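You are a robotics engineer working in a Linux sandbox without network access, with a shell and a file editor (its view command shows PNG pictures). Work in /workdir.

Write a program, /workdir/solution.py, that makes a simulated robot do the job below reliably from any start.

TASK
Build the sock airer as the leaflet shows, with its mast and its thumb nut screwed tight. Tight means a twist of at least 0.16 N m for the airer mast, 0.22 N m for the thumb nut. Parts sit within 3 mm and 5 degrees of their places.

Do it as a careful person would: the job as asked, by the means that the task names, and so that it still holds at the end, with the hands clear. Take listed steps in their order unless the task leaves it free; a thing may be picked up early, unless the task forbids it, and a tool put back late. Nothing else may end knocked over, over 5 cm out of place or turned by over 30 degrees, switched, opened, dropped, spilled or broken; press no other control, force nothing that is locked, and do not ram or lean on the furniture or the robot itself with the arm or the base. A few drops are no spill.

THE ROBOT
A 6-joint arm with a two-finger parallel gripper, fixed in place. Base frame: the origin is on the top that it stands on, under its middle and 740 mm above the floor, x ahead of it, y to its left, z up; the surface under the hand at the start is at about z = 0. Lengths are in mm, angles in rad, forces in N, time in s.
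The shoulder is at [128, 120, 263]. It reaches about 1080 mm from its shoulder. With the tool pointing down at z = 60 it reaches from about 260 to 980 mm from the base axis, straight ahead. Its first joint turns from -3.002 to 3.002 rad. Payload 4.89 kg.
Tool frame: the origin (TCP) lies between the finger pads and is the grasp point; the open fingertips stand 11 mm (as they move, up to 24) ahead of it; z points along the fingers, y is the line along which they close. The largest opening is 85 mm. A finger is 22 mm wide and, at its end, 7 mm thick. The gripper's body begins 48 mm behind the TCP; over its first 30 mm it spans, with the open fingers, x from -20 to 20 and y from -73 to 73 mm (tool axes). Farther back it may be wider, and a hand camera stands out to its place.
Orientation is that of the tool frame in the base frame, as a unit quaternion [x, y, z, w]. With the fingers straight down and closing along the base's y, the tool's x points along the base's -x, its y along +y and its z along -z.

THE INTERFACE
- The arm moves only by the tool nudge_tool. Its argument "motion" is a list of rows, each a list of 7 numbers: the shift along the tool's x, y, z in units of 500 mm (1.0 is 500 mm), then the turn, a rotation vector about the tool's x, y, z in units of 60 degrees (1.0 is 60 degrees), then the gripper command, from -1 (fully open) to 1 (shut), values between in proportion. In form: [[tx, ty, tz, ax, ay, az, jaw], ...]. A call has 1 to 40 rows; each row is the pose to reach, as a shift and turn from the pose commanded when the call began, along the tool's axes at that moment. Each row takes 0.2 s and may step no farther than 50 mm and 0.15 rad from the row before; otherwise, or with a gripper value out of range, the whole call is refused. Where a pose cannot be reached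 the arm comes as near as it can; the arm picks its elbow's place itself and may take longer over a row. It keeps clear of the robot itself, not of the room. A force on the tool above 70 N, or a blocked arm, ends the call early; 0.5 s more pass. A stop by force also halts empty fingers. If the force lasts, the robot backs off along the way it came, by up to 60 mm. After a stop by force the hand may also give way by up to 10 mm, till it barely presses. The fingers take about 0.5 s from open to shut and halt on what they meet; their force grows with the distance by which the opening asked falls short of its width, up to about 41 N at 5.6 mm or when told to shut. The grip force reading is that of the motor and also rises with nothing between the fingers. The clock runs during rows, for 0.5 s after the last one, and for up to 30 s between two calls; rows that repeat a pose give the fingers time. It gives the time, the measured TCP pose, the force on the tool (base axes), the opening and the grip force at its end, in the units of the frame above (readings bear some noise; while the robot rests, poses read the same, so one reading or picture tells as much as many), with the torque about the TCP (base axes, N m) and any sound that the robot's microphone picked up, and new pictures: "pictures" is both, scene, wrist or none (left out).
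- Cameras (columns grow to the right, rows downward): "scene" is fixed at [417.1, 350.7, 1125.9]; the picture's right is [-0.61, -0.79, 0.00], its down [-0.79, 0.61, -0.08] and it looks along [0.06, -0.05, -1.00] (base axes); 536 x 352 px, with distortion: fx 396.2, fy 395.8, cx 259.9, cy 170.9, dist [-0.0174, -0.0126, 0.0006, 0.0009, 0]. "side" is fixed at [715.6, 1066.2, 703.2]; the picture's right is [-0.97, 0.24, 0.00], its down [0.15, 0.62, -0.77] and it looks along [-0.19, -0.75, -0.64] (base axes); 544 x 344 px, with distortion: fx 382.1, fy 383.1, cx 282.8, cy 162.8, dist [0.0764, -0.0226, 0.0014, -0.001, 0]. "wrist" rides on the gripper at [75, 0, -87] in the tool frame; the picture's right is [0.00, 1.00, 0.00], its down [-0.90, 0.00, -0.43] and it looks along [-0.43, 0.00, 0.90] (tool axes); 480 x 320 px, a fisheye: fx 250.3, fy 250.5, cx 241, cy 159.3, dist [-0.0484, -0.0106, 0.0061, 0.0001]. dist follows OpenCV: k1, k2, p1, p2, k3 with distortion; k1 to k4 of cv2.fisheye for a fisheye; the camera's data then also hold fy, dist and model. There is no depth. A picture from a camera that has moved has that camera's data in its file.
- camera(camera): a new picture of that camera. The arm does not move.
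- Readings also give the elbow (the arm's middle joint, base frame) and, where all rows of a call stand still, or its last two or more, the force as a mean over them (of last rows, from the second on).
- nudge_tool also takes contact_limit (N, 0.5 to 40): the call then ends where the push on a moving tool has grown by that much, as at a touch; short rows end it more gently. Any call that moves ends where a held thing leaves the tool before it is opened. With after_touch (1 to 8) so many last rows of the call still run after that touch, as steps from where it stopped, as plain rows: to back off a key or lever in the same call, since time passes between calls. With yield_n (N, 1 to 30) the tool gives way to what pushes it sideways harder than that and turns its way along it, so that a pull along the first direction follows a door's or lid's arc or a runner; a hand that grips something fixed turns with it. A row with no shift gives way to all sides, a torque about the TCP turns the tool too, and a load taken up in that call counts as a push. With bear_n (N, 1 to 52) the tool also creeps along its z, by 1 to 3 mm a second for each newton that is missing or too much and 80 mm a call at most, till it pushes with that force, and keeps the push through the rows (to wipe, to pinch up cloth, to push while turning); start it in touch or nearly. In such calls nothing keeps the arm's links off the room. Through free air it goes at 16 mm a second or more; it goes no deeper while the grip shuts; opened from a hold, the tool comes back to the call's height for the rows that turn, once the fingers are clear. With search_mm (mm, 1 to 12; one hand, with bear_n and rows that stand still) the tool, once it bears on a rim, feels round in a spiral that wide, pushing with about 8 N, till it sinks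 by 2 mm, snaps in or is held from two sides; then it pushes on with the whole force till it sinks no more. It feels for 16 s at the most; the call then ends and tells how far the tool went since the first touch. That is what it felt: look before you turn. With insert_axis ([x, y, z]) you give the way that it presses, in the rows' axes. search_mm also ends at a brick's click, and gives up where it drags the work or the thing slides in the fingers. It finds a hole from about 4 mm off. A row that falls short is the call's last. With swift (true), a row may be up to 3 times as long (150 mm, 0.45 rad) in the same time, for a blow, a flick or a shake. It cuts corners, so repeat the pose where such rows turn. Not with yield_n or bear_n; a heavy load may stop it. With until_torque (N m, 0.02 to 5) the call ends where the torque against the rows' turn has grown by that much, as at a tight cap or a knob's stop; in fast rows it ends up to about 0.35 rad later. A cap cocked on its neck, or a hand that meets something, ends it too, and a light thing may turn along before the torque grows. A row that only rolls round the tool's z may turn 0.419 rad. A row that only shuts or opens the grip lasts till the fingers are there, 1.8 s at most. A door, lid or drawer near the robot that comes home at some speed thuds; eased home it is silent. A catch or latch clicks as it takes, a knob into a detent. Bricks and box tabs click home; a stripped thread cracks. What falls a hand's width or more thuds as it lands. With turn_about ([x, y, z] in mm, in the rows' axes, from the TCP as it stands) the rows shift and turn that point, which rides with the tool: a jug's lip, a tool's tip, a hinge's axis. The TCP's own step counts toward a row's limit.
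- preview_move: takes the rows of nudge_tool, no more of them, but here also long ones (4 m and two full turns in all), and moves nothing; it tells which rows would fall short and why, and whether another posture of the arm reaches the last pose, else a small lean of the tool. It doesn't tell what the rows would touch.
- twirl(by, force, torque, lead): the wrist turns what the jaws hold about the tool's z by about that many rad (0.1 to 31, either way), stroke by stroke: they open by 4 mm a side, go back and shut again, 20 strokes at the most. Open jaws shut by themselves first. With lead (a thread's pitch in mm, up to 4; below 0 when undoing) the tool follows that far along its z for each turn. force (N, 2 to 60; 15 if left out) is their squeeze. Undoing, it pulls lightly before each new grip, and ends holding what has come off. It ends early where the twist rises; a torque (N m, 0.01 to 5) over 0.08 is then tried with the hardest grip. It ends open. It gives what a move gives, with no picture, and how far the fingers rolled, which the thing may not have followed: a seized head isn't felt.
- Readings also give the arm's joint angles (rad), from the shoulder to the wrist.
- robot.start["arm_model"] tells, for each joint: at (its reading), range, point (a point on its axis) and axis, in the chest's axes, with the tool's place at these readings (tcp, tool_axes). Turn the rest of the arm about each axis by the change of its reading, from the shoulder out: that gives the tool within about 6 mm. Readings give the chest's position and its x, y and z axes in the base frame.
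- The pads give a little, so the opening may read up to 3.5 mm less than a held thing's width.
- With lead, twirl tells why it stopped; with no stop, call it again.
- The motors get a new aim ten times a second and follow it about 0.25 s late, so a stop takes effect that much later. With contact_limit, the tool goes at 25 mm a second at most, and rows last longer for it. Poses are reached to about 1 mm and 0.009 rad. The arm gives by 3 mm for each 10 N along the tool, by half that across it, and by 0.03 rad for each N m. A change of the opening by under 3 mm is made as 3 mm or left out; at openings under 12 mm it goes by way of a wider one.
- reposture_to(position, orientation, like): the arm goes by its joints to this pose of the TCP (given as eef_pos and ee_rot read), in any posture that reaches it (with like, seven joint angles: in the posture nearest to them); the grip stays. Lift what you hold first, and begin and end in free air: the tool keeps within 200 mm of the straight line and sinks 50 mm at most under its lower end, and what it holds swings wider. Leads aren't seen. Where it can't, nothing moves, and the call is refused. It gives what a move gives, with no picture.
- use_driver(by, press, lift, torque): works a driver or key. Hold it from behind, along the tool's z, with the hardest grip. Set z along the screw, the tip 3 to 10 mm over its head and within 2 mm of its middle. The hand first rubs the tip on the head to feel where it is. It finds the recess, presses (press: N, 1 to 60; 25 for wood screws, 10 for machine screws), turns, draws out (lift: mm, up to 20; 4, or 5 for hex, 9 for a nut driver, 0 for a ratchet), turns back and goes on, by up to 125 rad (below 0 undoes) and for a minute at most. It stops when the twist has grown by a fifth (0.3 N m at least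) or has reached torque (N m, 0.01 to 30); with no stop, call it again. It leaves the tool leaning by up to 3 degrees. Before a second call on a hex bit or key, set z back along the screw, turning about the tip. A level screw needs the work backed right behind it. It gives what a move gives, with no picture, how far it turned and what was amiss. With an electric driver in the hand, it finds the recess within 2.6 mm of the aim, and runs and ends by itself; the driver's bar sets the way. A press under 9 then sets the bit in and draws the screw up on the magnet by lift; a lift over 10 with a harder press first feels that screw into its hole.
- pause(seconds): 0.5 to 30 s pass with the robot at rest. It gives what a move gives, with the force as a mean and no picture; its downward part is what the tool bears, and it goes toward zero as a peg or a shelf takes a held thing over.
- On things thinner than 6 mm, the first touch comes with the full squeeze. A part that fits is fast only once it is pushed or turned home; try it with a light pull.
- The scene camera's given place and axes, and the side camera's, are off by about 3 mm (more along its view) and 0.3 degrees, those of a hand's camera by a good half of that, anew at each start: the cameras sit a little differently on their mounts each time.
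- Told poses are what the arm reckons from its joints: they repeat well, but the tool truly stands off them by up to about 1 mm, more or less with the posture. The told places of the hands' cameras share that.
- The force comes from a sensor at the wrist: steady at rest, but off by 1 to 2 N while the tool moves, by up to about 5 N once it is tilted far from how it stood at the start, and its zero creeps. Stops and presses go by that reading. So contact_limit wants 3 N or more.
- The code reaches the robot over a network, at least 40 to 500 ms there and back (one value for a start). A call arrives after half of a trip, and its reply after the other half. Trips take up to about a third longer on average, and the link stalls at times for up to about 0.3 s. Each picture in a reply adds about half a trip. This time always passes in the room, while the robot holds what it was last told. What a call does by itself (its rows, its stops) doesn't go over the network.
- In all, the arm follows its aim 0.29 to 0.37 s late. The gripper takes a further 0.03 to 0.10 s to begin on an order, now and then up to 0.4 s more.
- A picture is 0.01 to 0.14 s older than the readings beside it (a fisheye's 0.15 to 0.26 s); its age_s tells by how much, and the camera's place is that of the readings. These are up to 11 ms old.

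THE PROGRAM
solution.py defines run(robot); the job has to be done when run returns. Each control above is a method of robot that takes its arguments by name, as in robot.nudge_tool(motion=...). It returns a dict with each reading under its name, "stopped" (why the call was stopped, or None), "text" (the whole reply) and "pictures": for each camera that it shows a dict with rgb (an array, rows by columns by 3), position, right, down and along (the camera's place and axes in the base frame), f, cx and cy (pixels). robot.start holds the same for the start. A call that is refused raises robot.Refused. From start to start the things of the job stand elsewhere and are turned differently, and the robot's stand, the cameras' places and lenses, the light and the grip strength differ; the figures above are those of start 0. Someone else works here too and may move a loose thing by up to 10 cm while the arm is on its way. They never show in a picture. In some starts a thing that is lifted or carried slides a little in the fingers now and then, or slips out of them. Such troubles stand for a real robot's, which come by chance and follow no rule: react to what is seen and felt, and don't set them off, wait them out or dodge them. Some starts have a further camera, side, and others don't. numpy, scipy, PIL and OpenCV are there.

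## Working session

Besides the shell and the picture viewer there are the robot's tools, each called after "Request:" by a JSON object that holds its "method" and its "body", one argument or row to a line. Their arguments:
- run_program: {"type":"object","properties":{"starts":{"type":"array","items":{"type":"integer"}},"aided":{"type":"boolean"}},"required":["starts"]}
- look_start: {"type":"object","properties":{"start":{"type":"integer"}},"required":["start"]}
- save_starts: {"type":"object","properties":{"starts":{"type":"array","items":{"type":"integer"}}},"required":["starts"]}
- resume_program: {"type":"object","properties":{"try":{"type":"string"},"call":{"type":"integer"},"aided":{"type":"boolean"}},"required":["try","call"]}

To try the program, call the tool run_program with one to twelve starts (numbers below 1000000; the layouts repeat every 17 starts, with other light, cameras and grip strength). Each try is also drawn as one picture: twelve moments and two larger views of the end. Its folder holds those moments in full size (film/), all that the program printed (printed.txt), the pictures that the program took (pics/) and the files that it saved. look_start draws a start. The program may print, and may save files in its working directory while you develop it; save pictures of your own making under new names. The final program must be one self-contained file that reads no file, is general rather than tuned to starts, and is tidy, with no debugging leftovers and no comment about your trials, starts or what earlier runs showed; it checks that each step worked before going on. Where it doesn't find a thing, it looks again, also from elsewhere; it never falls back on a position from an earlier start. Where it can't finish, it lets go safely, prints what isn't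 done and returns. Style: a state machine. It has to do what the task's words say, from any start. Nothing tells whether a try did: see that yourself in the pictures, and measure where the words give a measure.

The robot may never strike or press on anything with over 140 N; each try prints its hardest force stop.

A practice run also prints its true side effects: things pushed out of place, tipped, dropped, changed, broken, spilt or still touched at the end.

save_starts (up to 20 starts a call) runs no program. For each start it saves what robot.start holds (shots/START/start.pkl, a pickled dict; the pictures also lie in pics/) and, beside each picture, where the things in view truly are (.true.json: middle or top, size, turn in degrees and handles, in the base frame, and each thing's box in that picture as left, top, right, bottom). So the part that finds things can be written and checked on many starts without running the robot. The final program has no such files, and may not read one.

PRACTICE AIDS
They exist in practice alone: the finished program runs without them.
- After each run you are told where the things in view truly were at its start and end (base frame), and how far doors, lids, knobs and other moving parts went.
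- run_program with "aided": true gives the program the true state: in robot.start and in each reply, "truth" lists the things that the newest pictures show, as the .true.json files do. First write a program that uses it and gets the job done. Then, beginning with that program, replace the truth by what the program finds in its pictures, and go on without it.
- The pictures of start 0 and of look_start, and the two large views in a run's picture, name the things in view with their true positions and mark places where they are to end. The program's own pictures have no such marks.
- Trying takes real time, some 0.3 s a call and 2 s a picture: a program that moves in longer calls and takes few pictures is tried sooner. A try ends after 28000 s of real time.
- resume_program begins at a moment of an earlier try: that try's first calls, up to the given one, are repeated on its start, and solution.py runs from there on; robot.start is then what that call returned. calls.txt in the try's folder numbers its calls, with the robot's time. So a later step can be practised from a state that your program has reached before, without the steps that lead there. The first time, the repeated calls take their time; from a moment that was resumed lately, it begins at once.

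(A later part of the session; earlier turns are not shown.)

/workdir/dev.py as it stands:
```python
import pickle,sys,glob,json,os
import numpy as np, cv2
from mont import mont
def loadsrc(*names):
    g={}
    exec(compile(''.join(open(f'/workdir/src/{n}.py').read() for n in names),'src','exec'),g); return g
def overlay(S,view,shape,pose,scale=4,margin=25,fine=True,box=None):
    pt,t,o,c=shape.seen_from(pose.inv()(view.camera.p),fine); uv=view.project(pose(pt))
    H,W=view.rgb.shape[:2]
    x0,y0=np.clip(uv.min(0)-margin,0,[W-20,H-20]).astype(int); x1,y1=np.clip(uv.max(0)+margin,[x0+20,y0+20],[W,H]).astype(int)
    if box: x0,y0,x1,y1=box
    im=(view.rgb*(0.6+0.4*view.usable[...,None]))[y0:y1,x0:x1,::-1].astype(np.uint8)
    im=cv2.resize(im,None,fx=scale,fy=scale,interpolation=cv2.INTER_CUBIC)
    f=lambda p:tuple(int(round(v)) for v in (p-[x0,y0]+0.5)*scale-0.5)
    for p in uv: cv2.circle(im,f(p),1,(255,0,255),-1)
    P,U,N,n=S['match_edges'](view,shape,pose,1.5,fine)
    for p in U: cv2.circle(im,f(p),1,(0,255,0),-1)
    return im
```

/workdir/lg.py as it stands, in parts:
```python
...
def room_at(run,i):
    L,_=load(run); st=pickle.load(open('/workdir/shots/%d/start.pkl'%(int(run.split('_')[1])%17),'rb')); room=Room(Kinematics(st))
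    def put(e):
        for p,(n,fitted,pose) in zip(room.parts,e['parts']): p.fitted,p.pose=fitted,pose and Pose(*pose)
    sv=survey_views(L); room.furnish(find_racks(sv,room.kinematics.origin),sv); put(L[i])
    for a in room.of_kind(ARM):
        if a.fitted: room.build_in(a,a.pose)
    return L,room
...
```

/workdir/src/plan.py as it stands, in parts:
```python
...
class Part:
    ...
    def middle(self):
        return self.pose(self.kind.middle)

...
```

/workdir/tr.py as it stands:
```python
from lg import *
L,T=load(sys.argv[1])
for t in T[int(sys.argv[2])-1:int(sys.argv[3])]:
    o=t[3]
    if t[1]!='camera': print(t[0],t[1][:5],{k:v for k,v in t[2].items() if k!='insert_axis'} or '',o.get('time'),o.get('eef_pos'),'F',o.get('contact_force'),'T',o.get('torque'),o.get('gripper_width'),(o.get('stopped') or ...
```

```bash
cd /workdir; grep -n -B6 -A12 "fell short" runs/047_start11/log.txt | cut -c1-220 | head -70; echo; for r in 10 12 13; do echo "=== $r"; grep -E "DROP|OUTCOME|TROUBLE|fallen|rough True|^SET_ASIDE|leant|over seat" runs/047_start$r/log.txt | cut -c1-170 | awk '/DROP arm/{f=1} /DROP disc/{f=0} f' | uniq -c | head -90; done
```

```text
538-    vs truth [-2.1  0.4  5.5] tilt 3 foot [-1.3  0.7  0. ] tilt 0
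539-  OUTCOME ok 4 DROP arm at r 128 z 320 arms 2 view 74 -> r 252 z 4 tilt 90 frame [122. -24.]
540-CHOOSE arm call 557 t 1260
541-LOOK arm call 557 t 1260
542-    view 161 wrist_view call 559 tcp [239.9 234.7 181.8]
543-    view 162 wrist_view call 562 tcp [122.9 271.7 128.9]
544:  TROUBLE OutOfReach('the arm fell short')
545-RECOVER arm call 564 t 1275
546-LOOK arm call 566 t 1277
547-    view 163 wrist_view call 568 tcp [239.3 234.1 182.5]
548-    view 164 wrist_view call 571 tcp [123.4 271.9 128. ]
549:  TROUBLE OutOfReach('the arm fell short')
550-RECOVER arm call 573 t 1292
551-LOOK arm call 575 t 1294
552-    view 165 wrist_view call 577 tcp [240.8 234.8 182.1]
553-    view 166 wrist_view call 580 tcp [124.3 271.9 128.9]
554:  TROUBLE OutOfReach('the arm fell short')
555-RECOVER arm call 582 t 1309
556-LOOK arm call 584 t 1311
557-    view 167 wrist_view call 586 tcp [239.1 234.9 181.9]
558-    view 168 wrist_view call 589 tcp [123.6 271.9 128.7]
559:  TROUBLE OutOfReach('the arm fell short')
560-RECOVER arm call 591 t 1326
561-LOOK arm call 593 t 1328
562-    view 169 wrist_view call 595 tcp [239.9 234.2 181.6]
563-    view 170 wrist_view call 598 tcp [123.6 272.5 128.1]
564:  TROUBLE OutOfReach('the arm fell short')
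565-RECOVER arm call 600 t 1343
566-LOOK arm call 602 t 1345
567-    view 171 wrist_view call 604 tcp [240.  235.1 182.1]
568-    view 172 wrist_view call 607 tcp [123.7 272.  127.9]
569:  TROUBLE OutOfReach('the arm fell short')
570-RECOVER arm call 609 t 1360
571-LOOK arm call 611 t 1362
572-    view 173 wrist_view call 613 tcp [239.7 234.3 182.3]
573-    view 174 wrist_view call 616 tcp [123.  272.2 128.2]
574:  TROUBLE OutOfReach('the arm fell short')
575-RECOVER arm call 618 t 1376
576-LOOK arm call 620 t 1378
577-    view 175 wrist_view call 622 tcp [239.5 234.2 182.1]
578-    view 176 wrist_view call 625 tcp [123.3 272.4 128.3]
579:  TROUBLE OutOfReach('the arm fell short')
580-RECOVER arm call 627 t 1392
581-LOOK arm call 629 t 1394
582-    view 177 wrist_view call 631 tcp [239.1 234.4 180.9]
583-    view 178 wrist_view call 634 tcp [123.4 272.4 128. ]
584:  TROUBLE OutOfReach('the arm fell short')
585-  OUTCOME FAIL 14 DROP arm at r 72 z 320 arms 3 view 104 -> r 92 z 23 tilt 88 frame [ -81. -169.] | call 351 | now r 241 z 21 tilt 0 frame [ 199. -341.]
586-CHOOSE arm call 639 t 1412
587-LOOK arm call 639 t 1412
588-    view 179 wrist_view call 641 tcp [556.1 538.9 180.8]
589-    view 180 wrist_view call 643 tcp [536.1 509.6 181.7]
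590-    view 181 wrist_view call 645 tcp [566.3 490.6 182.6]
591-    view 182 wrist_view call 647 tcp [586.4 520.4 181.3]
592-      fallen 0.93 1172 mid [558. 520.  34.] x [-0.5   0.87  0.  ] z [0. 0. 1.] tilt 0 truth [-1.5  0.5 -1. ] tilt 0 3 s
593-    view 183 wrist_view call 649 tcp [572.1 496.1 123.2]
594-      fit arm 0.90 276 moved [ 0.78 -0.81  0.  ] [ 0.   0.  -0.3] at [585.7 473.7   9. ]
595-GRASP arm call 649 t 1436
596-    view 184 wrist_view call 652 tcp [573.1 495.   46.6]

=== 10
      1   DROP arm at r 107 z 320 arms 5 view 101 -> r 91 z 21 tilt 84 frame [ 76. -56.]
      1   TROUBLE Slipped('test')
      1       fallen 0.73 653 mid [ 510. -369.   23.] x [-0.57 -0.76 -0.31] z [ 0.68 -0.65  0.35] tilt 70 truth [ 1.   1.1 -2.3] tilt 84 2 s
      1   TROUBLE Trouble('the fingers did not get round it')
      1     grip [ 85.   -15.2   39.95] [ 0.    0.71 -0.71] open 20 cost 6.2 w 0.0 aside True rough True
      1       fallen 0.65 729 mid [ 500. -361.   22.] x [-0.6  -0.75 -0.28] z [ 0.74 -0.65  0.14] tilt 82 truth [ 0.9  0.6 -0.1] tilt 84 3 s
      1     grip [ 61.13 -23.78  24.75] [-0.5   0.87 -0.  ] open 26 cost 4.2 w 13.9 aside True rough True
      1 SET_ASIDE arm call 418 t 866
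      1   TROUBLE Slipped('it slipped out of the fingers')
      1       fallen 0.87 1096 mid [756. -76.   4.] x [1.   0.01 0.  ] z [-0.01  1.    0.  ] tilt 90 truth [-0.2 -0.2 -0. ] tilt 90 3 s
      1     grip [  0.   -22.46  18.13] [ 0.    0.77 -0.64] open 26 cost 5.0 w 11.9 aside True rough True
      1 SET_ASIDE arm call 439 t 913
      1       fallen 0.90 1136 mid [756. -76.  34.] x [-0.86  0.5   0.  ] z [0. 0. 1.] tilt 0 truth [ 0.6 -0.5 -1. ] tilt 0 3 s
      1   TROUBLE Slipped('it slipped out of the fingers')
      1       fallen 0.72 913 mid [830. -97.   4.] x [-0.82  0.58  0.  ] z [-0.58 -0.82  0.  ] tilt 90 truth [16.4 21.9 -0. ] tilt 90 2 s
      1     grip [ 20.5  -21.5   24.75] [ 0.  1. -0.] open 26 cost 2.2 w 13.9 aside True rough True
      1 SET_ASIDE arm call 482 t 1002
      1       fallen 0.86 1083 mid [754. -76.   4.] x [0.87 0.5  0.  ] z [ 0.5  -0.87  0.  ] tilt 90 truth [-0.9  0.5 -0. ] tilt 90 2 s
      1     grip [23.48 23.53 24.75] [-0.26 -0.97 -0.  ] open 26 cost 3.2 w 13.9 aside True rough True
      1 SET_ASIDE arm call 503 t 1053
      1       fallen 0.85 1062 mid [755. -78.   4.] x [0. 1. 0.] z [ 1. -0.  0.] tilt 90 truth [-0.3 -0.1 -0. ] tilt 90 3 s
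      1     grip [20.5  21.5  24.75] [ 0. -1. -0.] open 26 cost 2.2 w 13.9 aside True rough True
      1 SET_ASIDE arm call 523 t 1097
      1       fallen 0.86 1085 mid [755. -76.   4.] x [0. 1. 0.] z [ 1. -0.  0.] tilt 90 truth [-0.3 -0.6 -0. ] tilt 90 3 s
      1     grip [20.5  21.5  24.75] [ 0. -1. -0.] open 26 cost 2.2 w 13.9 aside True rough True
      1 SET_ASIDE arm call 544 t 1142
      1       fallen 0.85 1069 mid [756. -76.   4.] x [0. 1. 0.] z [ 1. -0.  0.] tilt 90 truth [-0.5 -0.5 -0. ] tilt 90 3 s
      1     grip [20.5  21.5  24.75] [ 0. -1. -0.] open 26 cost 2.2 w 13.9 aside True rough True
      1 SET_ASIDE arm call 565 t 1188
      1       fallen 0.83 1037 mid [756. -76.   4.] x [0.01 1.   0.  ] z [ 1.   -0.01  0.  ] tilt 90 truth [ 0.  -0.2 -0. ] tilt 90 2 s
      1     grip [20.5  21.5  24.75] [ 0. -1. -0.] open 26 cost 2.2 w 13.9 aside True rough True
      1 SET_ASIDE arm call 586 t 1234
      1       fallen 0.88 1111 mid [756. -77.   4.] x [0. 1. 0.] z [ 1. -0.  0.] tilt 90 truth [ 0.1 -0.2 -0. ] tilt 90 3 s
      1     grip [20.5  21.5  24.75] [ 0. -1. -0.] open 26 cost 2.2 w 13.9 aside True rough True
      1 SET_ASIDE arm call 607 t 1280
      1       fallen 0.85 1064 mid [755. -75.   4.] x [0.01 1.   0.  ] z [ 1.   -0.01  0.  ] tilt 90 truth [-0.7 -0.6 -0. ] tilt 90 2 s
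      1     grip [20.5  21.5  24.75] [ 0. -1. -0.] open 26 cost 2.2 w 13.9 aside True rough True
      1 SET_ASIDE arm call 628 t 1324
      1       fallen 0.90 1131 mid [756. -76.   4.] x [0.01 1.   0.  ] z [ 1.   -0.01  0.  ] tilt 90 truth [-0.8 -0.6 -0. ] tilt 90 3 s
      1     grip [20.5  21.5  24.75] [ 0. -1. -0.] open 26 cost 2.2 w 13.9 aside True rough True
      1 SET_ASIDE arm call 649 t 1369
      1   OUTCOME FAIL 14 DROP arm at r 107 z 320 arms 5 view 101 -> r 91 z 21 tilt 84 frame [ 76. -56.] | call 380 | now r 289 z 4 tilt 90 frame [-166. -340.]
=== 12
      1   DROP arm at r 59 z 263 arms 1 view 77 -> r 102 z 19 tilt 90 frame [  22. -143.]
      1   TROUBLE Slipped('test')
      1       fallen 0.00 0 mid [511. 307.  25.] x [ 1.   -0.09 -0.  ] z [ 0.   -0.01  1.  ] tilt 0 truth [-3.7 37.  -8.1] tilt 90 1 s
      1   TROUBLE Missing('the arm is not where it was')
      1       fallen 0.73 916 mid [512. 257.  17.] x [ 0.93 -0.27 -0.26] z [-0.3  -0.95 -0.08] tilt 95 truth [ 0.9  0.1 -1.1] tilt 90 3 s
      1       fallen 0.00 0 mid [512. 257.  17.] x [ 0.93 -0.27 -0.26] z [-0.3  -0.95 -0.08] tilt 95 truth [ 0.9  0.1 -1.1] tilt 90 0 s
      1   TROUBLE Missing('the arm is not where it was')
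      1       fallen 0.71 891 mid [512. 257.  17.] x [ 0.93 -0.27 -0.26] z [-0.3  -0.95 -0.1 ] tilt 96 truth [ 1.1 -0.1 -1.1] tilt 90 3 s
      1       fallen 0.00 0 mid [512. 257.  17.] x [ 0.93 -0.27 -0.26] z [-0.3  -0.95 -0.1 ] tilt 96 truth [ 1.1 -0.1 -1.1] tilt 90 0 s
      1   TROUBLE Missing('the arm is not where it was')
      1       fallen 0.72 909 mid [512. 257.  17.] x [ 0.93 -0.27 -0.25] z [-0.3  -0.95 -0.09] tilt 95 truth [ 1.   0.1 -1.1] tilt 90 4 s
      1       fallen 0.00 0 mid [512. 257.  17.] x [ 0.93 -0.27 -0.25] z [-0.3  -0.95 -0.09] tilt 95 truth [ 1.   0.1 -1.1] tilt 90 0 s
      1   TROUBLE Missing('the arm is not where it was')
      1       fallen 0.74 927 mid [511. 257.  17.] x [ 0.93 -0.27 -0.26] z [-0.29 -0.96 -0.03] tilt 92 truth [ 0.3  0.3 -2.1] tilt 90 2 s
      1       fallen 0.00 0 mid [511. 257.  17.] x [ 0.93 -0.27 -0.26] z [-0.29 -0.96 -0.03] tilt 92 truth [ 0.3  0.3 -2.1] tilt 90 0 s
      1   TROUBLE Missing('the arm is not where it was')
      1       fallen 0.69 869 mid [512. 257.  17.] x [ 0.93 -0.27 -0.25] z [-0.3  -0.95 -0.1 ] tilt 96 truth [ 1. -0. -1.] tilt 90 3 s
      1       fallen 0.00 0 mid [512. 257.  17.] x [ 0.93 -0.27 -0.25] z [-0.3  -0.95 -0.1 ] tilt 96 truth [ 1. -0. -1.] tilt 90 0 s
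      1   TROUBLE Missing('the arm is not where it was')
      1       fallen 0.71 891 mid [511. 257.  17.] x [ 0.93 -0.27 -0.26] z [-0.29 -0.96 -0.05] tilt 93 truth [ 0.2  0.3 -1.8] tilt 90 4 s
      1       fallen 0.00 0 mid [511. 257.  17.] x [ 0.93 -0.27 -0.26] z [-0.29 -0.96 -0.05] tilt 93 truth [ 0.2  0.3 -1.8] tilt 90 0 s
      1   TROUBLE Missing('the arm is not where it was')
      1       fallen 0.70 874 mid [512. 257.  16.] x [ 0.93 -0.27 -0.25] z [-0.31 -0.95 -0.11] tilt 96 truth [ 0.9  0.  -1.1] tilt 90 3 s
      1       fallen 0.00 0 mid [512. 257.  16.] x [ 0.93 -0.27 -0.25] z [-0.31 -0.95 -0.11] tilt 96 truth [ 0.9  0.  -1.1] tilt 90 0 s
      1   TROUBLE Missing('the arm is not where it was')
      1       fallen 0.75 939 mid [512. 257.  17.] x [ 0.93 -0.27 -0.26] z [-0.29 -0.95 -0.06] tilt 93 truth [ 0.8  0.1 -1.4] tilt 90 3 s
      1       fallen 0.00 0 mid [512. 257.  17.] x [ 0.93 -0.27 -0.26] z [-0.29 -0.95 -0.06] tilt 93 truth [ 0.8  0.1 -1.4] tilt 90 0 s
      1   TROUBLE Missing('the arm is not where it was')
      1       fallen 0.75 939 mid [512. 257.  17.] x [ 0.93 -0.27 -0.26] z [-0.3  -0.95 -0.06] tilt 94 truth [ 0.8  0.  -1.4] tilt 90 2 s
      1       fallen 0.00 0 mid [512. 257.  17.] x [ 0.93 -0.27 -0.26] z [-0.3  -0.95 -0.06] tilt 94 truth [ 0.8  0.  -1.4] tilt 90 0 s
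      1   TROUBLE Missing('the arm is not where it was')
      1       fallen 0.73 913 mid [511. 257.  17.] x [ 0.93 -0.27 -0.26] z [-0.28 -0.96 -0.02] tilt 91 truth [ 0.4  0.3 -2.1] tilt 90 2 s
      1       fallen 0.00 0 mid [511. 257.  17.] x [ 0.93 -0.27 -0.26] z [-0.28 -0.96 -0.02] tilt 91 truth [ 0.4  0.3 -2.1] tilt 90 0 s
      1   TROUBLE Missing('the arm is not where it was')
      1       fallen 0.71 895 mid [512. 257.  17.] x [ 0.93 -0.27 -0.26] z [-0.29 -0.96 -0.04] tilt 92 truth [ 0.8  0.2 -1.7] tilt 90 3 s
      1       fallen 0.00 0 mid [512. 257.  17.] x [ 0.93 -0.27 -0.26] z [-0.29 -0.96 -0.04] tilt 92 truth [ 0.8  0.2 -1.7] tilt 90 0 s
      1   TROUBLE Missing('the arm is not where it was')
      1       fallen 0.71 896 mid [512. 257.  17.] x [ 0.93 -0.27 -0.26] z [-0.29 -0.95 -0.06] tilt 94 truth [ 0.8  0.1 -1.4] tilt 90 2 s
      1       fallen 0.00 0 mid [512. 257.  17.] x [ 0.93 -0.27 -0.26] z [-0.29 -0.95 -0.06] tilt 94 truth [ 0.8  0.1 -1.4] tilt 90 0 s
      1   TROUBLE Missing('the arm is not where it was')
      1   OUTCOME FAIL 14 DROP arm at r 59 z 263 arms 1 view 77 -> r 102 z 19 tilt 90 frame [  22. -143.] | call 253 | now r 102 z 19 tilt 90 frame [  22. -143.]
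      1     over seat -2.9 miss [0.9  0.43]
      1   DROP arm at r 123 z 320 arms 2 view 303 -> r 329 z 4 tilt 90 frame [-157.   10.]
      1   TROUBLE Slipped('test')
      1       fallen 0.65 614 mid [514. 247.  22.] x [-0.95  0.23  0.22] z [0.23 0.01 0.97] tilt 13 truth [ -4.9 -12.  -11. ] tilt 97 2 s
      1   TROUBLE Missing('the arm is not where it was')
      1       fallen 0.60 758 mid [511. 246.  20.] x [-0.95  0.23  0.22] z [-0.05 -0.79  0.61] tilt 52 truth [-3.9 -2.3 -8.1] tilt 97 2 s
      1       fallen 0.63 796 mid [512. 245.  19.] x [ 0.95 -0.23 -0.22] z [-0.27 -0.96 -0.13] tilt 97 truth [-0.8 -0.6  1.2] tilt 97 2 s
      1     grip [23.48 19.43 32.8 ] [-0.26 -0.89 -0.37] open 26 cost 5.3 w 15.8 aside True rough True
      1 SET_ASIDE arm call 807 t 1648
      1   DROP arm at r 60 z 320 arms 2 view 330 -> r 151 z 4 tilt 90 frame [ -44. -127.]
      1   TROUBLE Slipped('test')
      1       fallen 0.70 712 mid [578. 318.   8.] x [-0.9   0.44  0.02] z [ 0.42  0.86 -0.31] tilt 108 truth [0.3 0.1 8.5] tilt 90 2 s
      1   TROUBLE Trouble('the fingers did not get round it')
      1     grip [ 0.   22.46 18.13] [-0.   -0.77 -0.64] open 26 cost 5.0 w 0.0 aside True rough True
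      1       fallen 0.83 1039 mid [579. 318.   4.] x [-0.9   0.44  0.  ] z [0.44 0.9  0.  ] tilt 90 truth [ 1.2 -0.6 -0. ] tilt 90 2 s
      1   TROUBLE Trouble('the fingers did not get round it')
      1     grip [ 0.   22.46 18.13] [-0.   -0.77 -0.64] open 26 cost 6.0 w 25.9 aside True rough True
      1       fallen 0.77 973 mid [579. 317.   4.] x [-0.9   0.44  0.  ] z [0.44 0.9  0.  ] tilt 90 truth [ 1.1 -0.2 -0. ] tilt 90 2 s
      1     grip [ 0.   22.46 18.13] [-0.   -0.77 -0.64] open 26 cost 5.0 w 11.9 aside True rough True
      1 SET_ASIDE arm call 884 t 1825
      1     over seat -1.1 miss [-0.53 -0.48]
      1       fallen 0.88 1109 mid [516. 553.  34.] x [-0.5  -0.87  0.  ] z [0. 0. 1.] tilt 0 truth [ 0.8  0.4 -1. ] tilt 0 2 s
      1     over seat -2.2 miss [0.2  0.26]
      1   OUTCOME ok 3 DROP arm at r 123 z 320 arms 2 view 303 -> r 329 z 4 tilt 90 frame [-157.   10.]
      1       fallen 0.00 0 mid [659. 299.  34.] x [1. 0. 0.] z [0. 0. 1.] tilt 0 truth [ 0.3 -0.5 -1. ] tilt 0 0 s
      1   TROUBLE Missing('the arm is not where it was')
      1       fallen 0.00 0 mid [725. 261.  47.] x [-0.56  0.83  0.  ] z [0. 0. 1.] tilt 0 truth [-23.7 -29.1  29.5] tilt 90 0 s
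      1   TROUBLE Trouble('the arm is nowhere to be seen')
      1       fallen 0.00 0 mid [658. 299.  47.] x [-1.   -0.05  0.  ] z [0. 0. 1.] tilt 0 truth [-0.8  0.4 12.5] tilt 0 0 s
      2   TROUBLE Trouble('the arm is nowhere to be seen')
      1       fallen 0.00 0 mid [712. 261.  47.] x [-0.69  0.72  0.  ] z [0. 0. 1.] tilt 0 truth [-37.3 -28.6  29.5] tilt 90 0 s
      1       fallen 0.00 0 mid [670. 307.  47.] x [0.97 0.26 0.  ] z [0. 0. 1.] tilt 0 truth [10.5  7.7 12.5] tilt 0 0 s
      1   TROUBLE Trouble('the arm is nowhere to be seen')
      1       fallen 0.00 0 mid [716. 323.  47.] x [-0.51  0.86  0.  ] z [0. 0. 1.] tilt 0 truth [-32.9  33.3  29.5] tilt 90 0 s
      1   OUTCOME FAIL 9 DROP arm at r 60 z 320 arms 2 view 330 -> r 151 z 4 tilt 90 frame [ -44. -127.] | call 823 | now r 238 z 21 tilt 0 frame [-100.  -61.]
=== 13
      1   DROP arm at r 64 z 320 arms 1 view 69 -> r 125 z 36 tilt 90 frame [-26. 105.]
      1   TROUBLE Slipped('test')
      1       fallen 0.81 975 mid [ 521. -512.   38.] x [ 0.82 -0.12  0.56] z [-0.15 -0.99 -0.  ] tilt 90 truth [0.8 0.9 1.9] tilt 90 3 s
      1     grip [55.   13.44 38.19] [ 0.   -0.71 -0.71] open 26 cost 4.3 w 8.4 aside True rough True
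      1 SET_ASIDE arm call 252 t 552
      1   DROP arm at r 120 z 320 arms 1 view 77 -> r 310 z 4 tilt 90 frame [-131. -314.]
      1   TROUBLE Slipped('test')
      1       fallen 0.84 851 mid [ 289. -569.    4.] x [ 0.48 -0.88  0.  ] z [-0.88 -0.48  0.  ] tilt 90 truth [ 0.2 -0.7 -0. ] tilt 90 2 s
      1     grip [ 0.   22.46 18.13] [-0.   -0.77 -0.64] open 26 cost 5.0 w 12.0 aside True rough True
      1 SET_ASIDE arm call 288 t 634
      1   DROP arm at r 108 z 320 arms 1 view 85 -> r 160 z 17 tilt 135 frame [-84. 134.]
      1   TROUBLE Slipped('test')
      1       fallen 0.79 990 mid [ 543. -441.    8.] x [-0.07  1.   -0.  ] z [-0.72 -0.05 -0.7 ] tilt 134 truth [1.4 0.5 0.6] tilt 135 3 s
      1   TROUBLE Trouble('there is no room to take it')
      1     over seat -0.4 miss [-0.11  0.22]
      1   DROP arm at r 197 z 320 arms 2 view 96 -> r 309 z 4 tilt 90 frame [-131. -314.]
      1   TROUBLE Slipped('test')
      1       fallen 0.85 1012 mid [ 340. -659.    6.] x [ 0.12 -0.99  0.05] z [-0.99 -0.12 -0.02] tilt 91 truth [ 0.   0.2 -1. ] tilt 90 2 s
      1     grip [23.48 23.53 24.75] [-0.26 -0.97 -0.  ] open 26 cost 3.2 w 14.0 aside True rough True
      1 SET_ASIDE arm call 368 t 800
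      1       fallen 0.84 1040 mid [ 542. -441.    7.] x [-0.07  1.   -0.  ] z [-0.7  -0.05 -0.71] tilt 135 truth [0.9 0.4 0.1] tilt 135 3 s
      1   TROUBLE Trouble('there is no room to take it')
      1       fallen 0.86 1077 mid [ 236. -305.    4.] x [ 0.87 -0.5   0.  ] z [-0.5  -0.87  0.  ] tilt 90 truth [-0.1  0.2 -0. ] tilt 90 3 s
      1     grip [ 0.   22.46 18.13] [-0.   -0.77 -0.64] open 26 cost 5.0 w 12.0 aside True rough True
      1 SET_ASIDE arm call 404 t 888
      1       fallen 0.89 1041 mid [ 115. -401.    4.] x [-0.53 -0.85  0.  ] z [ 0.85 -0.53  0.  ] tilt 90 truth [-0.  0. -0.] tilt 90 3 s
      1     grip [  0.   -22.46  18.13] [ 0.    0.77 -0.64] open 26 cost 5.0 w 12.0 aside True rough True
      1 SET_ASIDE arm call 427 t 944
      1       fallen 0.82 1043 mid [  97. -606.   34.] x [-0.71 -0.7   0.  ] z [0. 0. 1.] tilt 0 truth [-0.3 -0.6 -1. ] tilt 0 3 s
      1     over seat 1.3 miss [-0.34  0.05]
      1   OUTCOME ok 2 DROP arm at r 120 z 320 arms 1 view 77 -> r 310 z 4 tilt 90 frame [-131. -314.]
      1       fallen 0.82 1022 mid [ 542. -441.    8.] x [-0.07  1.   -0.01] z [-0.69 -0.05 -0.72] tilt 136 truth [0.9 0.5 0.5] tilt 135 3 s
      1   TROUBLE Trouble('there is no room to take it')
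      1       fallen 0.82 1039 mid [ 237. -305.   34.] x [-0.72  0.7   0.  ] z [0. 0. 1.] tilt 0 truth [ 0.1 -0.5 -1. ] tilt 0 3 s
      1     over seat -0.9 miss [ 0.23 -0.17]
      1   OUTCOME ok 3 DROP arm at r 197 z 320 arms 2 view 96 -> r 309 z 4 tilt 90 frame [-131. -314.]
      1       fallen 0.85 961 mid [ 117. -405.   34.] x [0.71 0.7  0.  ] z [0. 0. 1.] tilt 0 truth [-0.4 -0.5 -1. ] tilt 0 3 s
      1     over seat 0.7 miss [-0.22 -0.39]
      1   OUTCOME ok 3 DROP arm at r 64 z 320 arms 1 view 69 -> r 125 z 36 tilt 90 frame [-26. 105.]
      1       fallen 0.75 955 mid [ 541. -442.    7.] x [ 0.07 -1.   -0.  ] z [0.09 0.   1.  ] tilt 5 truth [-11.6  -1.  -23.3] tilt 135 4 s
      1   TROUBLE Trouble('there is no room to take it')
      1       fallen 0.82 1014 mid [ 542. -442.    8.] x [-0.07  1.   -0.01] z [-0.71 -0.05 -0.71] tilt 135 truth [0.8 0.2 0.3] tilt 135 3 s
      1   TROUBLE Trouble('there is no room to take it')
      1       fallen 0.77 964 mid [ 540. -441.    7.] x [-0.07  1.    0.  ] z [ 0.  0. -1.] tilt 180 truth [-10.9   0.    3.5] tilt 135 3 s
      1   TROUBLE Trouble('the fingers did not get round it')
      1     grip [106.13 -18.1  -18.94] [-0.5   0.33  0.8 ] open 20 cost 11.1 w 0.0 aside True rough True
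      1       fallen 0.81 1008 mid [ 540. -441.    7.] x [-0.07  1.    0.  ] z [ 0.  0. -1.] tilt 180 truth [-10.8   0.1   3.5] tilt 135 3 s
      1   TROUBLE Trouble('the fingers did not get round it')
      1     grip [106.13 -18.1  -18.94] [-0.5   0.33  0.8 ] open 20 cost 11.1 w 0.0 aside True rough True
      1       fallen 0.81 1002 mid [ 540. -442.    7.] x [ 0.07 -1.    0.  ] z [-0. -0. -1.] tilt 180 truth [-10.9  -1.5   3.5] tilt 135 2 s
      1   TROUBLE Trouble('the fingers did not get round it')
      1     grip [ 31.07  17.51 -17.52] [ 0.71 -0.27  0.65] open 20 cost 12.1 w 0.0 aside True rough True
      1       fallen 0.83 1031 mid [ 542. -442.    8.] x [-0.07  1.    0.  ] z [-0.7  -0.05 -0.72] tilt 136 truth [ 0.9 -0.   0.5] tilt 135 2 s
      1   TROUBLE Trouble('there is no room to take it')
      1       fallen 0.82 1019 mid [ 540. -441.    7.] x [-0.07  1.    0.  ] z [ 0.  0. -1.] tilt 180 truth [-11.   -0.2   3.5] tilt 135 2 s
      1   TROUBLE Trouble('the fingers did not get round it')
      1     grip [106.13 -18.1  -18.94] [-0.5   0.33  0.8 ] open 20 cost 11.1 w 0.0 aside True rough True
      1       fallen 0.77 973 mid [ 540. -442.    7.] x [-0.07  1.    0.  ] z [0.11 0.01 0.99] tilt 6 truth [-12.1  -0.9 -23.3] tilt 135 3 s
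      1   TROUBLE Trouble('there is no room to take it')
      1       fallen 0.81 1008 mid [ 540. -441.    7.] x [-0.07  1.    0.  ] z [ 0.  0. -1.] tilt 180 truth [-11.1   0.    3.5] tilt 135 3 s
      1   TROUBLE Trouble('the fingers did not get round it')
      1     grip [106.13 -18.1  -18.94] [-0.5   0.33  0.8 ] open 20 cost 11.1 w 0.0 aside True rough True
      1       fallen 0.80 991 mid [ 540. -441.    7.] x [-0.07  1.    0.  ] z [ 0.  0. -1.] tilt 180 truth [-10.9   0.    3.5] tilt 135 2 s
      1   TROUBLE Trouble('the fingers did not get round it')
      1     grip [106.13 -18.1  -18.94] [-0.5   0.33  0.8 ] open 20 cost 11.1 w 0.0 aside True rough True
      1   OUTCOME FAIL 14 DROP arm at r 108 z 320 arms 1 view 85 -> r 160 z 17 tilt 135 frame [-84. 134.] | call 305 | now r 160 z 17 tilt 135 frame [-84. 134.]
```

```bash
cd /workdir; grep -n -A28 "DROP arm at r 59" runs/047_start12/log.txt | head -60 | cut -c1-180; echo ...; grep -n -B12 -A3 "fallen 0.00 0 mid \[659. 299" runs/047_start12/log.txt | cut -c1-180; cat t58.py; python3 tr.py 47_11 562 565
```

```text
343:  DROP arm at r 59 z 263 arms 1 view 77 -> r 102 z 19 tilt 90 frame [  22. -143.]
344-  TROUBLE Slipped('test')
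345-    #250 nudge_tool [483.5, 309.3, 263.6] F [0.1, 0.2, 0.1] w 32.8 |  // mean force: [0.3, 0.03, -0.16] / heard: thud 
346-    grip [25.   0.  43.5] [ 0.  0. -1.] seat [404.96 316.35 178.76]
347-RECOVER arm call 253 t 607
348-LOOK arm call 255 t 609
349-    view 77 wrist_view call 257 tcp [525.9 324.8 180. ]
350-    view 78 wrist_view call 260 tcp [392.7 371.2 127.4]
351-    view 79 wrist_view call 263 tcp [454.8 185.5 128. ]
352-    view 80 wrist_view call 266 tcp [530.2 307.1 180. ]
353-      fallen 0.00 0 mid [511. 307.  25.] x [ 1.   -0.09 -0.  ] z [ 0.   -0.01  1.  ] tilt 0 truth [-3.7 37.  -8.1] tilt 90 1 s
354-  TROUBLE Missing('the arm is not where it was')
355-RECOVER arm call 266 t 634
356-SEEK arm call 268 t 636
357-    view 81 scene_view call 269 tcp [530.7 307.7 260.6]
358-    view 82 wrist_view call 272 tcp [556.9 -56.5 319.3]
359-    view 83 scene_view call 273 tcp [556.9 -56.5 319.3]
360-    view 84 wrist_view call 275 tcp [551.5  93.  319.9]
361-    view 85 wrist_view call 277 tcp [502.1 233.4 320.9]
362-    view 86 wrist_view call 279 tcp [412.3 353.5 319.5]
363-    view 87 wrist_view call 281 tcp [292.3 442.  320.4]
364-    view 88 scene_view call 282 tcp [292.3 442.  320.4]
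365-    view 89 wrist_view call 284 tcp [639.5 429.3 320.2]
366-    view 90 wrist_view call 286 tcp [738.5 237.5 319.8]
367-    view 91 wrist_view call 288 tcp [544.9 282.9 179.7]
368-    view 92 wrist_view call 290 tcp [481.9 267.7 234.8]
369-    view 93 wrist_view call 292 tcp [522.8 240.1 180.3]
370-    view 94 wrist_view call 294 tcp [555.5 249.9 179.6]
371-      fallen 0.73 916 mid [512. 257.  17.] x [ 0.93 -0.27 -0.26] z [-0.3  -0.95 -0.08] tilt 95 truth [ 0.9  0.1 -1.1] tilt 90 3 s
--
643:  OUTCOME FAIL 14 DROP arm at r 59 z 263 arms 1 view 77 -> r 102 z 19 tilt 90 frame [  22. -143.] | call 253 | now r 102 z 19 tilt 90 frame [  22. -143.]
644-CHOOSE arm call 713 t 1452
645-LOOK arm call 713 t 1452
646-    view 297 wrist_view call 716 tcp [398.6  -9.9 146.7]
647-      fit arm 0.86 237 moved [-0.87  0.08 -0.  ] [0.  0.  0.3] at [379.7   7.8  22.5]
648-GRASP arm call 716 t 1458
649-    view 298 wrist_view call 719 tcp [397.1  -9.9  70.4]
650-      fit arm 0.89 245 moved [ 0.34 -0.1   0.  ] [ 0.   0.  -0.3] at [380.    7.7  22.5]
651-    grip [25.   0.  43.5] [ 0.  0. -1.] open 26 cost 1.5 w 7.9 aside False rough False
652-AIM arm call 722 t 1467
653-    view 299 wrist_view call 724 tcp [481.7 310.7 262.3]
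654-      fit tang 0.91 86 moved [ 0.25  1.09 -0.  ] [0. 0. 0.] at [456.7 313.7 218.7]
655-      fit foot 0.99 123 moved [-3.45  0.87  0.  ] [0. 0. 0.] at [421. 317.   0.]
656-      fit crown 0.94 198 moved [1.   1.62 0.09] [-0.7 -3.2  0.4] at [421.4 317.2 172.8]
657-    grip [25.34 -1.11 43.49] [ 0.  0. -1.] seat [440.02 315.8  179.9 ]
658-INSERT arm call 724 t 1472
659-    #728 nudge_tool [462.0, 313.4, 239.4] F [2.4, -0.4, 0.2] w 7.9 | stopped in row 3: the force on the tool changed by as much as was asked; th 
660-    #729 nudge_tool [464.8, 313.1, 221.3] F [0.1, 0.6, 0.9] w 7.9 | stopped in row 3: it sank and bears again, or is held from two sides; the c // mean force: [1.54, 0.03, 1.66
661-    over seat -2.9 miss [0.9  0.43]
662-RELEASE arm call 729 t 1491
663-CHECK arm call 731 t 1494
664-    view 300 wrist_view call 732 tcp [462.9 313.8 271.1]
665-      fit arm 0.93 255 moved [ 1.36 -0.32 -0.81] [-0.9  6.3  0.7] at [441.4 315.5 179.1]
666-    vs truth [-0.8  0.7  6.9] tilt 3 foot [-1.  1.  0.] tilt 0
667-CHOOSE arm call 732 t 1495
668-LOOK arm call 732 t 1495
669-    view 301 wrist_view call 734 tcp [766.4 359.6 145.8]
670-      fit arm 0.93 257 moved [-1.04 -1.48 -0.  ] [ 0.   0.  -0.2] at [747.2 376.   22.5]
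671-GRASP arm call 734 t 1498
...
822-RELEASE arm call 934 t 1942
823-CHECK arm call 936 t 1946
824-    view 359 wrist_view call 937 tcp [439.6 350.8 261.9]
825-      fit arm 0.96 266 moved [ 1.82  2.56 -1.54] [-4.7  2.5  0.1] at [431.8 334.1 178. ]
826-    vs truth [-0.4 -0.5  5.3] tilt 3 foot [-0.6 -1.1  0. ] tilt 0
827-  OUTCOME ok 3 DROP arm at r 123 z 320 arms 2 view 303 -> r 329 z 4 tilt 90 frame [-157.   10.]
828-CHOOSE arm call 937 t 1947
829-LOOK arm call 937 t 1947
830-    view 360 wrist_view call 940 tcp [660.4 320.6 179.8]
831-    view 361 wrist_view call 942 tcp [628.7 308.2 180.3]
832-    view 362 wrist_view call 944 tcp [641.6 276.9 180.3]
833-    view 363 wrist_view call 946 tcp [673.2 289.2 180.1]
834:      fallen 0.00 0 mid [659. 299.  34.] x [1. 0. 0.] z [0. 0. 1.] tilt 0 truth [ 0.3 -0.5 -1. ] tilt 0 0 s
835-  TROUBLE Missing('the arm is not where it was')
836-RECOVER arm call 946 t 1966
837-SEEK arm call 948 t 1969
from lg import *
import time
run,i=sys.argv[1],int(sys.argv[2]); L,room=room_at(run,i)
part=[a for a in room.of_kind(ARM) if not a.fitted and a.pose.R[2,2]<.99][0]
print(len(grasps(ARM)),part.middle,part.pose.R[:,2])
for step in range(4):
    t=time.time(); seats=room.resting_places(part); c,g=room.best_grasp(part,seats,Pose(R=pointing_down(0)),rough=True)
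    if g is None: print('none',time.time()-t); break
    tool=part.pose@g.pose; seat=room.best_seat(part,g,seats)[1]
    print('%.1f %.1f'%(c,g.cost),g.pose.p,g.pose.R[:,2],'tool z',tool.R[:,2],'-> seat',seat.p.round(),seat.R[:,2],'%.1f s'%(time.time()-t))
    sp=room.space(g.width,part,g.pose.inv()); start=backed(tool.shifted(LIFT*UP),HOVER-LIFT); r=sp.route(start,(seat@g.pose).shifted(HOVER*UP))
    print('   route',r and ['%.1f'%sp.line_cost(start,r[0]),r[0].p-start.p])
    part.pose=seat
    if seat.R[2,2]>.9: break
563 nudge  1486.9 [230.7, 93.5, 137.4] F [-0.6, -0.2, -0.5] T [-0.02, -0.06, -0.02] 85.3  out of reach, approached as far as the arm can: row 25 (row 25: the arm would meet the rob
564 nudge  1488.1 [230.7, 93.5, 137.4] F [-0.6, 0.1, -0.2] T [-0.06, -0.07, -0.01] 85.3  out of reach, approached as far as the arm can: row 1 (row 1: the arm would meet the robot
565 nudge  1489.4 [230.7, 93.4, 137.4] F [-0.6, 0.1, -0.3] T [-0.06, -0.07, -0.01] 85.3  mean force: [-0.63, -0.1, -0.27]
```

```bash
cd /workdir; cat src/kin.py; cat src/vision.py | sed -n 1,140p
```

```text
"""Builds the sock airer: dish, mast, crown, six arms, locking disc and thumb nut, in the leaflet's order.

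Every part is found in pictures, taken with a grasp planned round its neighbours, measured again
in the fingers, and felt onto its seat. Lengths are in mm, angles in rad, in the robot's base frame.
"""
import contextlib
import copy
import itertools
import math
from dataclasses import dataclass, replace
from enum import Enum
from functools import cached_property, lru_cache

import cv2
import numpy as np
from scipy import ndimage
from scipy.optimize import least_squares
from scipy.spatial.transform import Rotation

EX, EY, UP = np.eye(3)
YAWS = np.radians(np.arange(0, 360, 15))
ARM_JOINTS = [0, 1, 3, 4, 5, 6]


# ---------------------------------------------------------------- geometry

def unit(v):
    v = np.asarray(v, float)
    return v / np.linalg.norm(v)


def turn(rotvec):
    return Rotation.from_rotvec(rotvec).as_matrix()


def rotvec(matrix):
    return Rotation.from_matrix(matrix).as_rotvec()


def heading(angle):
    return np.array([math.cos(angle), math.sin(angle), 0.0])


def bearing(v):
    return math.atan2(v[1], v[0])


def wrap(angle, period=2 * math.pi):
    return (angle + period / 2) % period - period / 2


def axes(z, x_hint):
    """Rotation whose z is given and whose x lies as near to x_hint as it can."""
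    z = unit(z)
    x = unit(x_hint - z * (x_hint @ z))
    return np.column_stack([x, np.cross(z, x), z])


def shortest_turn(start, end):
    """The rotation vector that takes one unit vector to another."""
    axis = np.cross(start, end)
    return axis * math.atan2(np.linalg.norm(axis), start @ end) / (np.linalg.norm(axis) + 1e-12)


def pointing_down(yaw, lean=0.0):
    """Tool axes with the camera's side toward yaw, and the hand leant toward that side by lean."""
    return axes(-UP, heading(yaw)) @ turn(-lean * EY)


class Pose:
    """A rigid transform: place p and axes R."""

    def __init__(self, p=(0.0, 0.0, 0.0), R=np.eye(3)):
        self.p, self.R = np.array(p, float), np.array(R, float)

    def __matmul__(self, other):
        return Pose(self.p + self.R @ other.p, self.R @ other.R)

    def __call__(self, points):
        return np.asarray(points, float) @ self.R.T + self.p

    def inv(self):
        return Pose(-self.R.T @ self.p, self.R.T)

    def shifted(self, by):
        return Pose(self.p + by, self.R)

    def at_height(self, z):
        return Pose((self.p[0], self.p[1], z), self.R)

    def toward(self, other, t):
        return Pose(self.p + t * (other.p - self.p), self.R @ turn(t * rotvec(self.R.T @ other.R)))

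    def gap(self, other):
        """Distance and angle to another pose."""
        return np.linalg.norm(other.p - self.p), np.linalg.norm(rotvec(self.R.T @ other.R))


class Kinematics:
    """Closed-form model of the arm, elbow up, in the posture family that it starts in."""

    def __init__(self, start):
        model = start["arm_model"]
        point = np.array(model["point"])[ARM_JOINTS]
        side = np.array(model["axis"][1])
        self.range = np.array(model["range"])[ARM_JOINTS]
        self.origin = np.array(start["chest position"]) + point[0]
        flat = point - np.outer(point @ side, side)
        self.upper, self.fore = np.linalg.norm(np.diff(flat[1:4], axis=0), axis=1)
        self.offset = (point[5] - point[0]) @ side
        self.wrist = math.sqrt(np.sum((flat[5] - flat[4]) ** 2) - ((point[5] - point[4]) @ model["axis"][6]) ** 2)
        self.tool = (np.array(model["tcp"]) - point[4]) @ model["axis"][6]

    def chain(self, q):
        """The tool's pose, and the shoulder, elbow and three wrist points."""
        out, side = heading(q[0]), heading(q[0] + math.pi / 2)
        elbow = self.origin + self.upper * (math.sin(q[1]) * out + math.cos(q[1]) * UP)
        wrist1 = elbow + self.fore * (math.sin(q[1] + q[2]) * out + math.cos(q[1] + q[2]) * UP)
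        pitch = q[1] + q[2] - q[3]
        link = math.cos(pitch) * out - math.sin(pitch) * UP
        wrist2 = wrist1 + self.offset * side
        wrist3 = wrist2 + self.wrist * link
        z = math.cos(q[4]) * side - math.sin(q[4]) * (math.sin(pitch) * out + math.cos(pitch) * UP)
        x = -link * math.cos(q[5]) - np.cross(z, link) * math.sin(q[5])
        pose = Pose(wrist3 + self.tool * z, np.column_stack([x, np.cross(z, x), z]))
        return pose, (self.origin, elbow, wrist1, wrist2, wrist3)

    def swivel(self, point):
        """The first joint's angle with the wrist over a point: the one yaw that the camera's side cannot face."""
        x, y, _ = point - self.origin
        return math.atan2(y, x) - math.asin(self.offset / max(math.hypot(x, y), self.offset))

    def solve(self, pose):
        """Joint angles for a pose, or None where it is out of reach or near a limit."""
        z = pose.R[:, 2]
        centre = pose.p - self.tool * z - self.origin
        if math.hypot(centre[0], centre[1]) < self.offset + 40:
            return None
        q0 = self.swivel(centre + self.origin)
        out, side = heading(q0), heading(q0 + math.pi / 2)
        q4 = math.acos(np.clip(z @ side, -1, 1))
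        pitch = math.atan2(-z @ out, -z[2])
        link = math.cos(pitch) * out - math.sin(pitch) * UP
        wrist1 = centre - self.wrist * link
        a, b = wrist1 @ out, wrist1[2]
        bend = (a * a + b * b - self.upper ** 2 - self.fore ** 2) / (2 * self.upper * self.fore)
        if abs(bend) >= 1:
            return None
        q2 = math.acos(bend)
        q1 = math.atan2(a, b) - math.atan2(self.fore * math.sin(q2), self.upper + self.fore * bend)
        x = pose.R[:, 0]
        q = np.array([q0, q1, q2, q1 + q2 - pitch, q4, math.atan2(-np.cross(z, link) @ x, -link @ x)])
        inside = np.all(q > self.range[:, 0] + 0.06) and np.all(q < self.range[:, 1] - 0.06)
        return q if inside and q2 > 0.25 and math.sin(q4) > 0.3 else None


# ---------------------------------------------------------------- the hand's form

FINGER_REACH = ([0, 18, 26, 34, 41, 50, 58, 70, 85], [24, 24, 23.7, 23, 22.3, 21, 19.4, 16.3, 10.7])
FINGER_HALF_WIDTH = 11
FULL_OPENING, NARROW_OPENING = 85, 20


def finger_reach(opening):
    """How far the fingertips stand ahead of the TCP."""
    return float(np.interp(opening, *FINGER_REACH))


def finger_blocks(opening):
    """The fingers as convex blocks, each a list of corners in the tool frame."""
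    tip, half = finger_reach(opening), opening / 2
    knuckle = (half + 25.5, tip - 51)
    outlines = [
        (FINGER_HALF_WIDTH, [(half, tip), (half + 7.5, tip), (half + 7.5, tip - 38), (half, tip - 38)]),
        (13.5, [(half + 7, tip - 15), (half + 14, tip - 19), (half + 32, tip - 50), (half + 26, tip - 58),
                (half + 2, tip - 45)]),
        (13.5, [(knuckle[0] + 6, knuckle[1]), (knuckle[0] - 6, knuckle[1]), (56, -88), (68, -88), (63, -58)]),
        (19.5, [(half + 13, tip - 39), (half + 1, tip - 39), (6, -78), (22, -78), knuckle]),
    ]
    return [np.array([(x, side * y, z) for y, z in outline for x in (-depth, depth)])
            for side in (-1, 1) for depth, outline in outlines]


def thinned(points, cell):
    """One of the points for each cell of a grid, the earliest first."""
    return points[np.sort(np.unique(np.round(points / cell), axis=0, return_index=True)[1])]


@lru_cache
def hand_balls(opening):
    """The hand with its camera as balls in the tool frame: rows of x, y, z and radius."""
    points = np.array([a + t * (b - a) for t in (0, 1, 0.5, 0.25, 0.75) for block in finger_blocks(opening)
                       for a, b in itertools.combinations(block, 2)])
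    points = np.vstack([thinned(points[points[:, 2] > 0], 4), thinned(points[points[:, 2] <= 0], 12)])
    body = [(0, 0, z, 44) for z in range(-105, -230, -30)]
    camera = [(x, 0, z, 24) for x in (-36, 50, 78) for z in (-96, -116)]
    return np.vstack([np.column_stack([points, np.zeros(len(points))]), body, camera])


# ---------------------------------------------------------------- pictures

def ramp(value, low, high):
    return np.clip((value - low) / (high - low), 0, 1).astype(np.float32)


class View:
    """A picture, the pose of the camera that took it, and a mask of the pixels that show the room."""

    def __init__(self, picture, camera=None, tool=None):
        self.lens, self.tool = picture, tool
        self.camera = camera or told_camera(picture)
        self.rgb = np.asarray(picture["rgb"], np.float32)
        self.usable = np.zeros(self.rgb.shape[:2], np.float32)
        self.usable[3:-3, 3:-3] = 1
        self.last_row = len(self.usable)
        if picture["model"] == "fisheye":
            rows, cols = np.indices(self.usable.shape)
            self.usable[np.hypot(cols - picture["cx"], rows - picture["cy"]) > 0.97 * picture["f"]] = 0

    def hide(self, points, margin=4):
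        """Masks the pixels that a convex body covers."""
        hull = cv2.convexHull(self.project(points).clip(-5000, 5000).round().astype(np.int32))
        cv2.fillConvexPoly(self.usable, hull, 0)
        cv2.polylines(self.usable, [hull], True, 0, 2 * margin)

    def without(self, bodies):
        """The same view with some convex bodies masked."""
        view = copy.copy(self)
        view.usable, view.colours = self.usable.copy(), self.colours
        for points in bodies:
            view.hide(points, 2)
        return view

    def hide_hand(self, opening):
        self.last_row = int(self.project(self.tool((30, 0, -62)))[1]) - 4
        self.usable[self.last_row:] = 0
        for block in finger_blocks(opening):
            self.hide(self.tool(block))

    def project(self, points, camera=None):
        camera, lens, k = camera or self.camera, self.lens, self.lens["dist"]
        x, y, z = np.moveaxis((points - camera.p) @ camera.R, -1, 0)
        if lens["model"] == "fisheye":
            r = np.hypot(x, y) + 1e-9
            t = np.arctan2(r, z)
            t2 = np.minimum(t * t, 2.0)
            scale = t * (1 + t2 * (k[0] + t2 * (k[1] + t2 * (k[2] + t2 * k[3])))) / r
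            u, v = x * scale, y * scale
        else:
            x, y = x / np.maximum(z, 1), y / np.maximum(z, 1)
            r2 = np.minimum(x * x + y * y, 1.5)
            scale = 1 + r2 * (k[0] + r2 * (k[1] + r2 * k[4]))
            u = x * scale + 2 * k[2] * x * y + k[3] * (r2 + 2 * x * x)
            v = y * scale + k[2] * (r2 + 2 * y * y) + 2 * k[3] * x * y
        return np.stack([lens["cx"] + lens["f"] * u, lens["cy"] + lens["fy"] * v], -1)

    @staticmethod
    def sample(image, uv):
        """The image's values at pixel positions of any shape; zero outside it."""
        grid = np.clip(uv, -9, 9999).reshape(len(uv), -1, 2).astype(np.float32)
        values = cv2.remap(image, grid, None, cv2.INTER_LINEAR)
        return values.reshape(uv.shape[:-1] + image.shape[2:])

    def shows(self, points):
        """The share of some points that are not hidden."""
        return self.sample(self.usable, self.project(points)).mean()

    def share(self, colour, points):
        """How much of a colour shows at a set of points (the last axis but one); hidden points count half."""
        uv = self.project(points)
        seen = self.sample(self.usable, uv)
        return (self.sample(self.colours[colour], uv) * seen).sum(-1) / (0.5 + 0.5 * seen).sum(-1)

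    @cached_property
    def colours(self):
        """How well each pixel matches each named colour, from 0 to 1."""
        r, g, b = np.moveaxis(cv2.GaussianBlur(self.rgb, (0, 0), 0.7) + 6, -1, 0)
        teal, warm = (g - r) / (g + r), (g - b) / (g + b)
        blue = ramp(-warm, 0.06, 0.13) * ramp((b - r) / (b + r), 0.05, 0.18)
        glare = ramp(b, 250, 258) * ramp(b - r, 5, 20)
        table = ramp(teal, 0.045, 0.105) * (1 - blue)
        level = g / (np.median(g[table > 0.9]) if (table > 0.9).any() else 120.0)
        plain = (1 - table) * (1 - blue) * ramp(teal, -0.2, -0.12)
        neutral = plain * ramp(-warm, -0.12, -0.07)
        sooty = ramp(-level, -0.42, -0.3) * (1 - blue) * ramp(g - r, -40, -20)
        black = np.maximum(ramp(-level, -0.75, -0.5) * plain, sooty)
        wood = ramp(warm, 0.06, 0.11) * ramp(-warm, -0.4, -0.27) * ramp(-teal, -0.01, 0.02) * ramp(level, 0.5, 0.8)
        return {
            "blue": blue,
            "bluish": np.maximum(ramp(-warm, 0, 0.25), 0.3 * glare),
            "red": ramp(-teal, 0.12, 0.24),
            "yellow": ramp(warm, 0.27, 0.40) * ramp(teal, -0.2, -0.13),
            "white": neutral * ramp(level, 0.9, 1.15),
            "grey": np.maximum(neutral * ramp(-level, -1.45, -1.2), black),
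```

```bash
cd /workdir; python3 lg.py 47_12 360 361 362 363; cp v/a.png v/b.png; python3 - <<'E'
from lg import *
L,room=room_at('47_12',360)
for p in room.parts: print(p.kind.name,p.fitted,p.pose and p.middle.round())
print([ (t['name'],t['centre']) for t in L[363]['truth'] if 'arm' in t['name']])
E
```

```text
foot True [421. 315.   6.]
dish True [421. 315.  21.]
mast True [421. 315. 110.]
crown True [420. 315. 186.]
arm True [451. 370. 202.]
arm False [651. 299.  30.]
arm True [389. 259. 198.]
arm True [484. 315. 203.]
arm True [356. 314. 198.]
arm False [589.  63.  21.]
disc False [ 539. -125.    4.]
nut False None
[('airer arm', [386.0, 253.0, 187.0]), ('airer arm', [659.0, 299.0, 21.0]), ('airer arm', [749.0, 290.0, 4.0]), ('airer arm', [349.0, 315.0, 187.0]), ('airer arm', [456.0, 378.0, 187.0]), ('airer arm', [493.0, 316.0, 187.0])]
```

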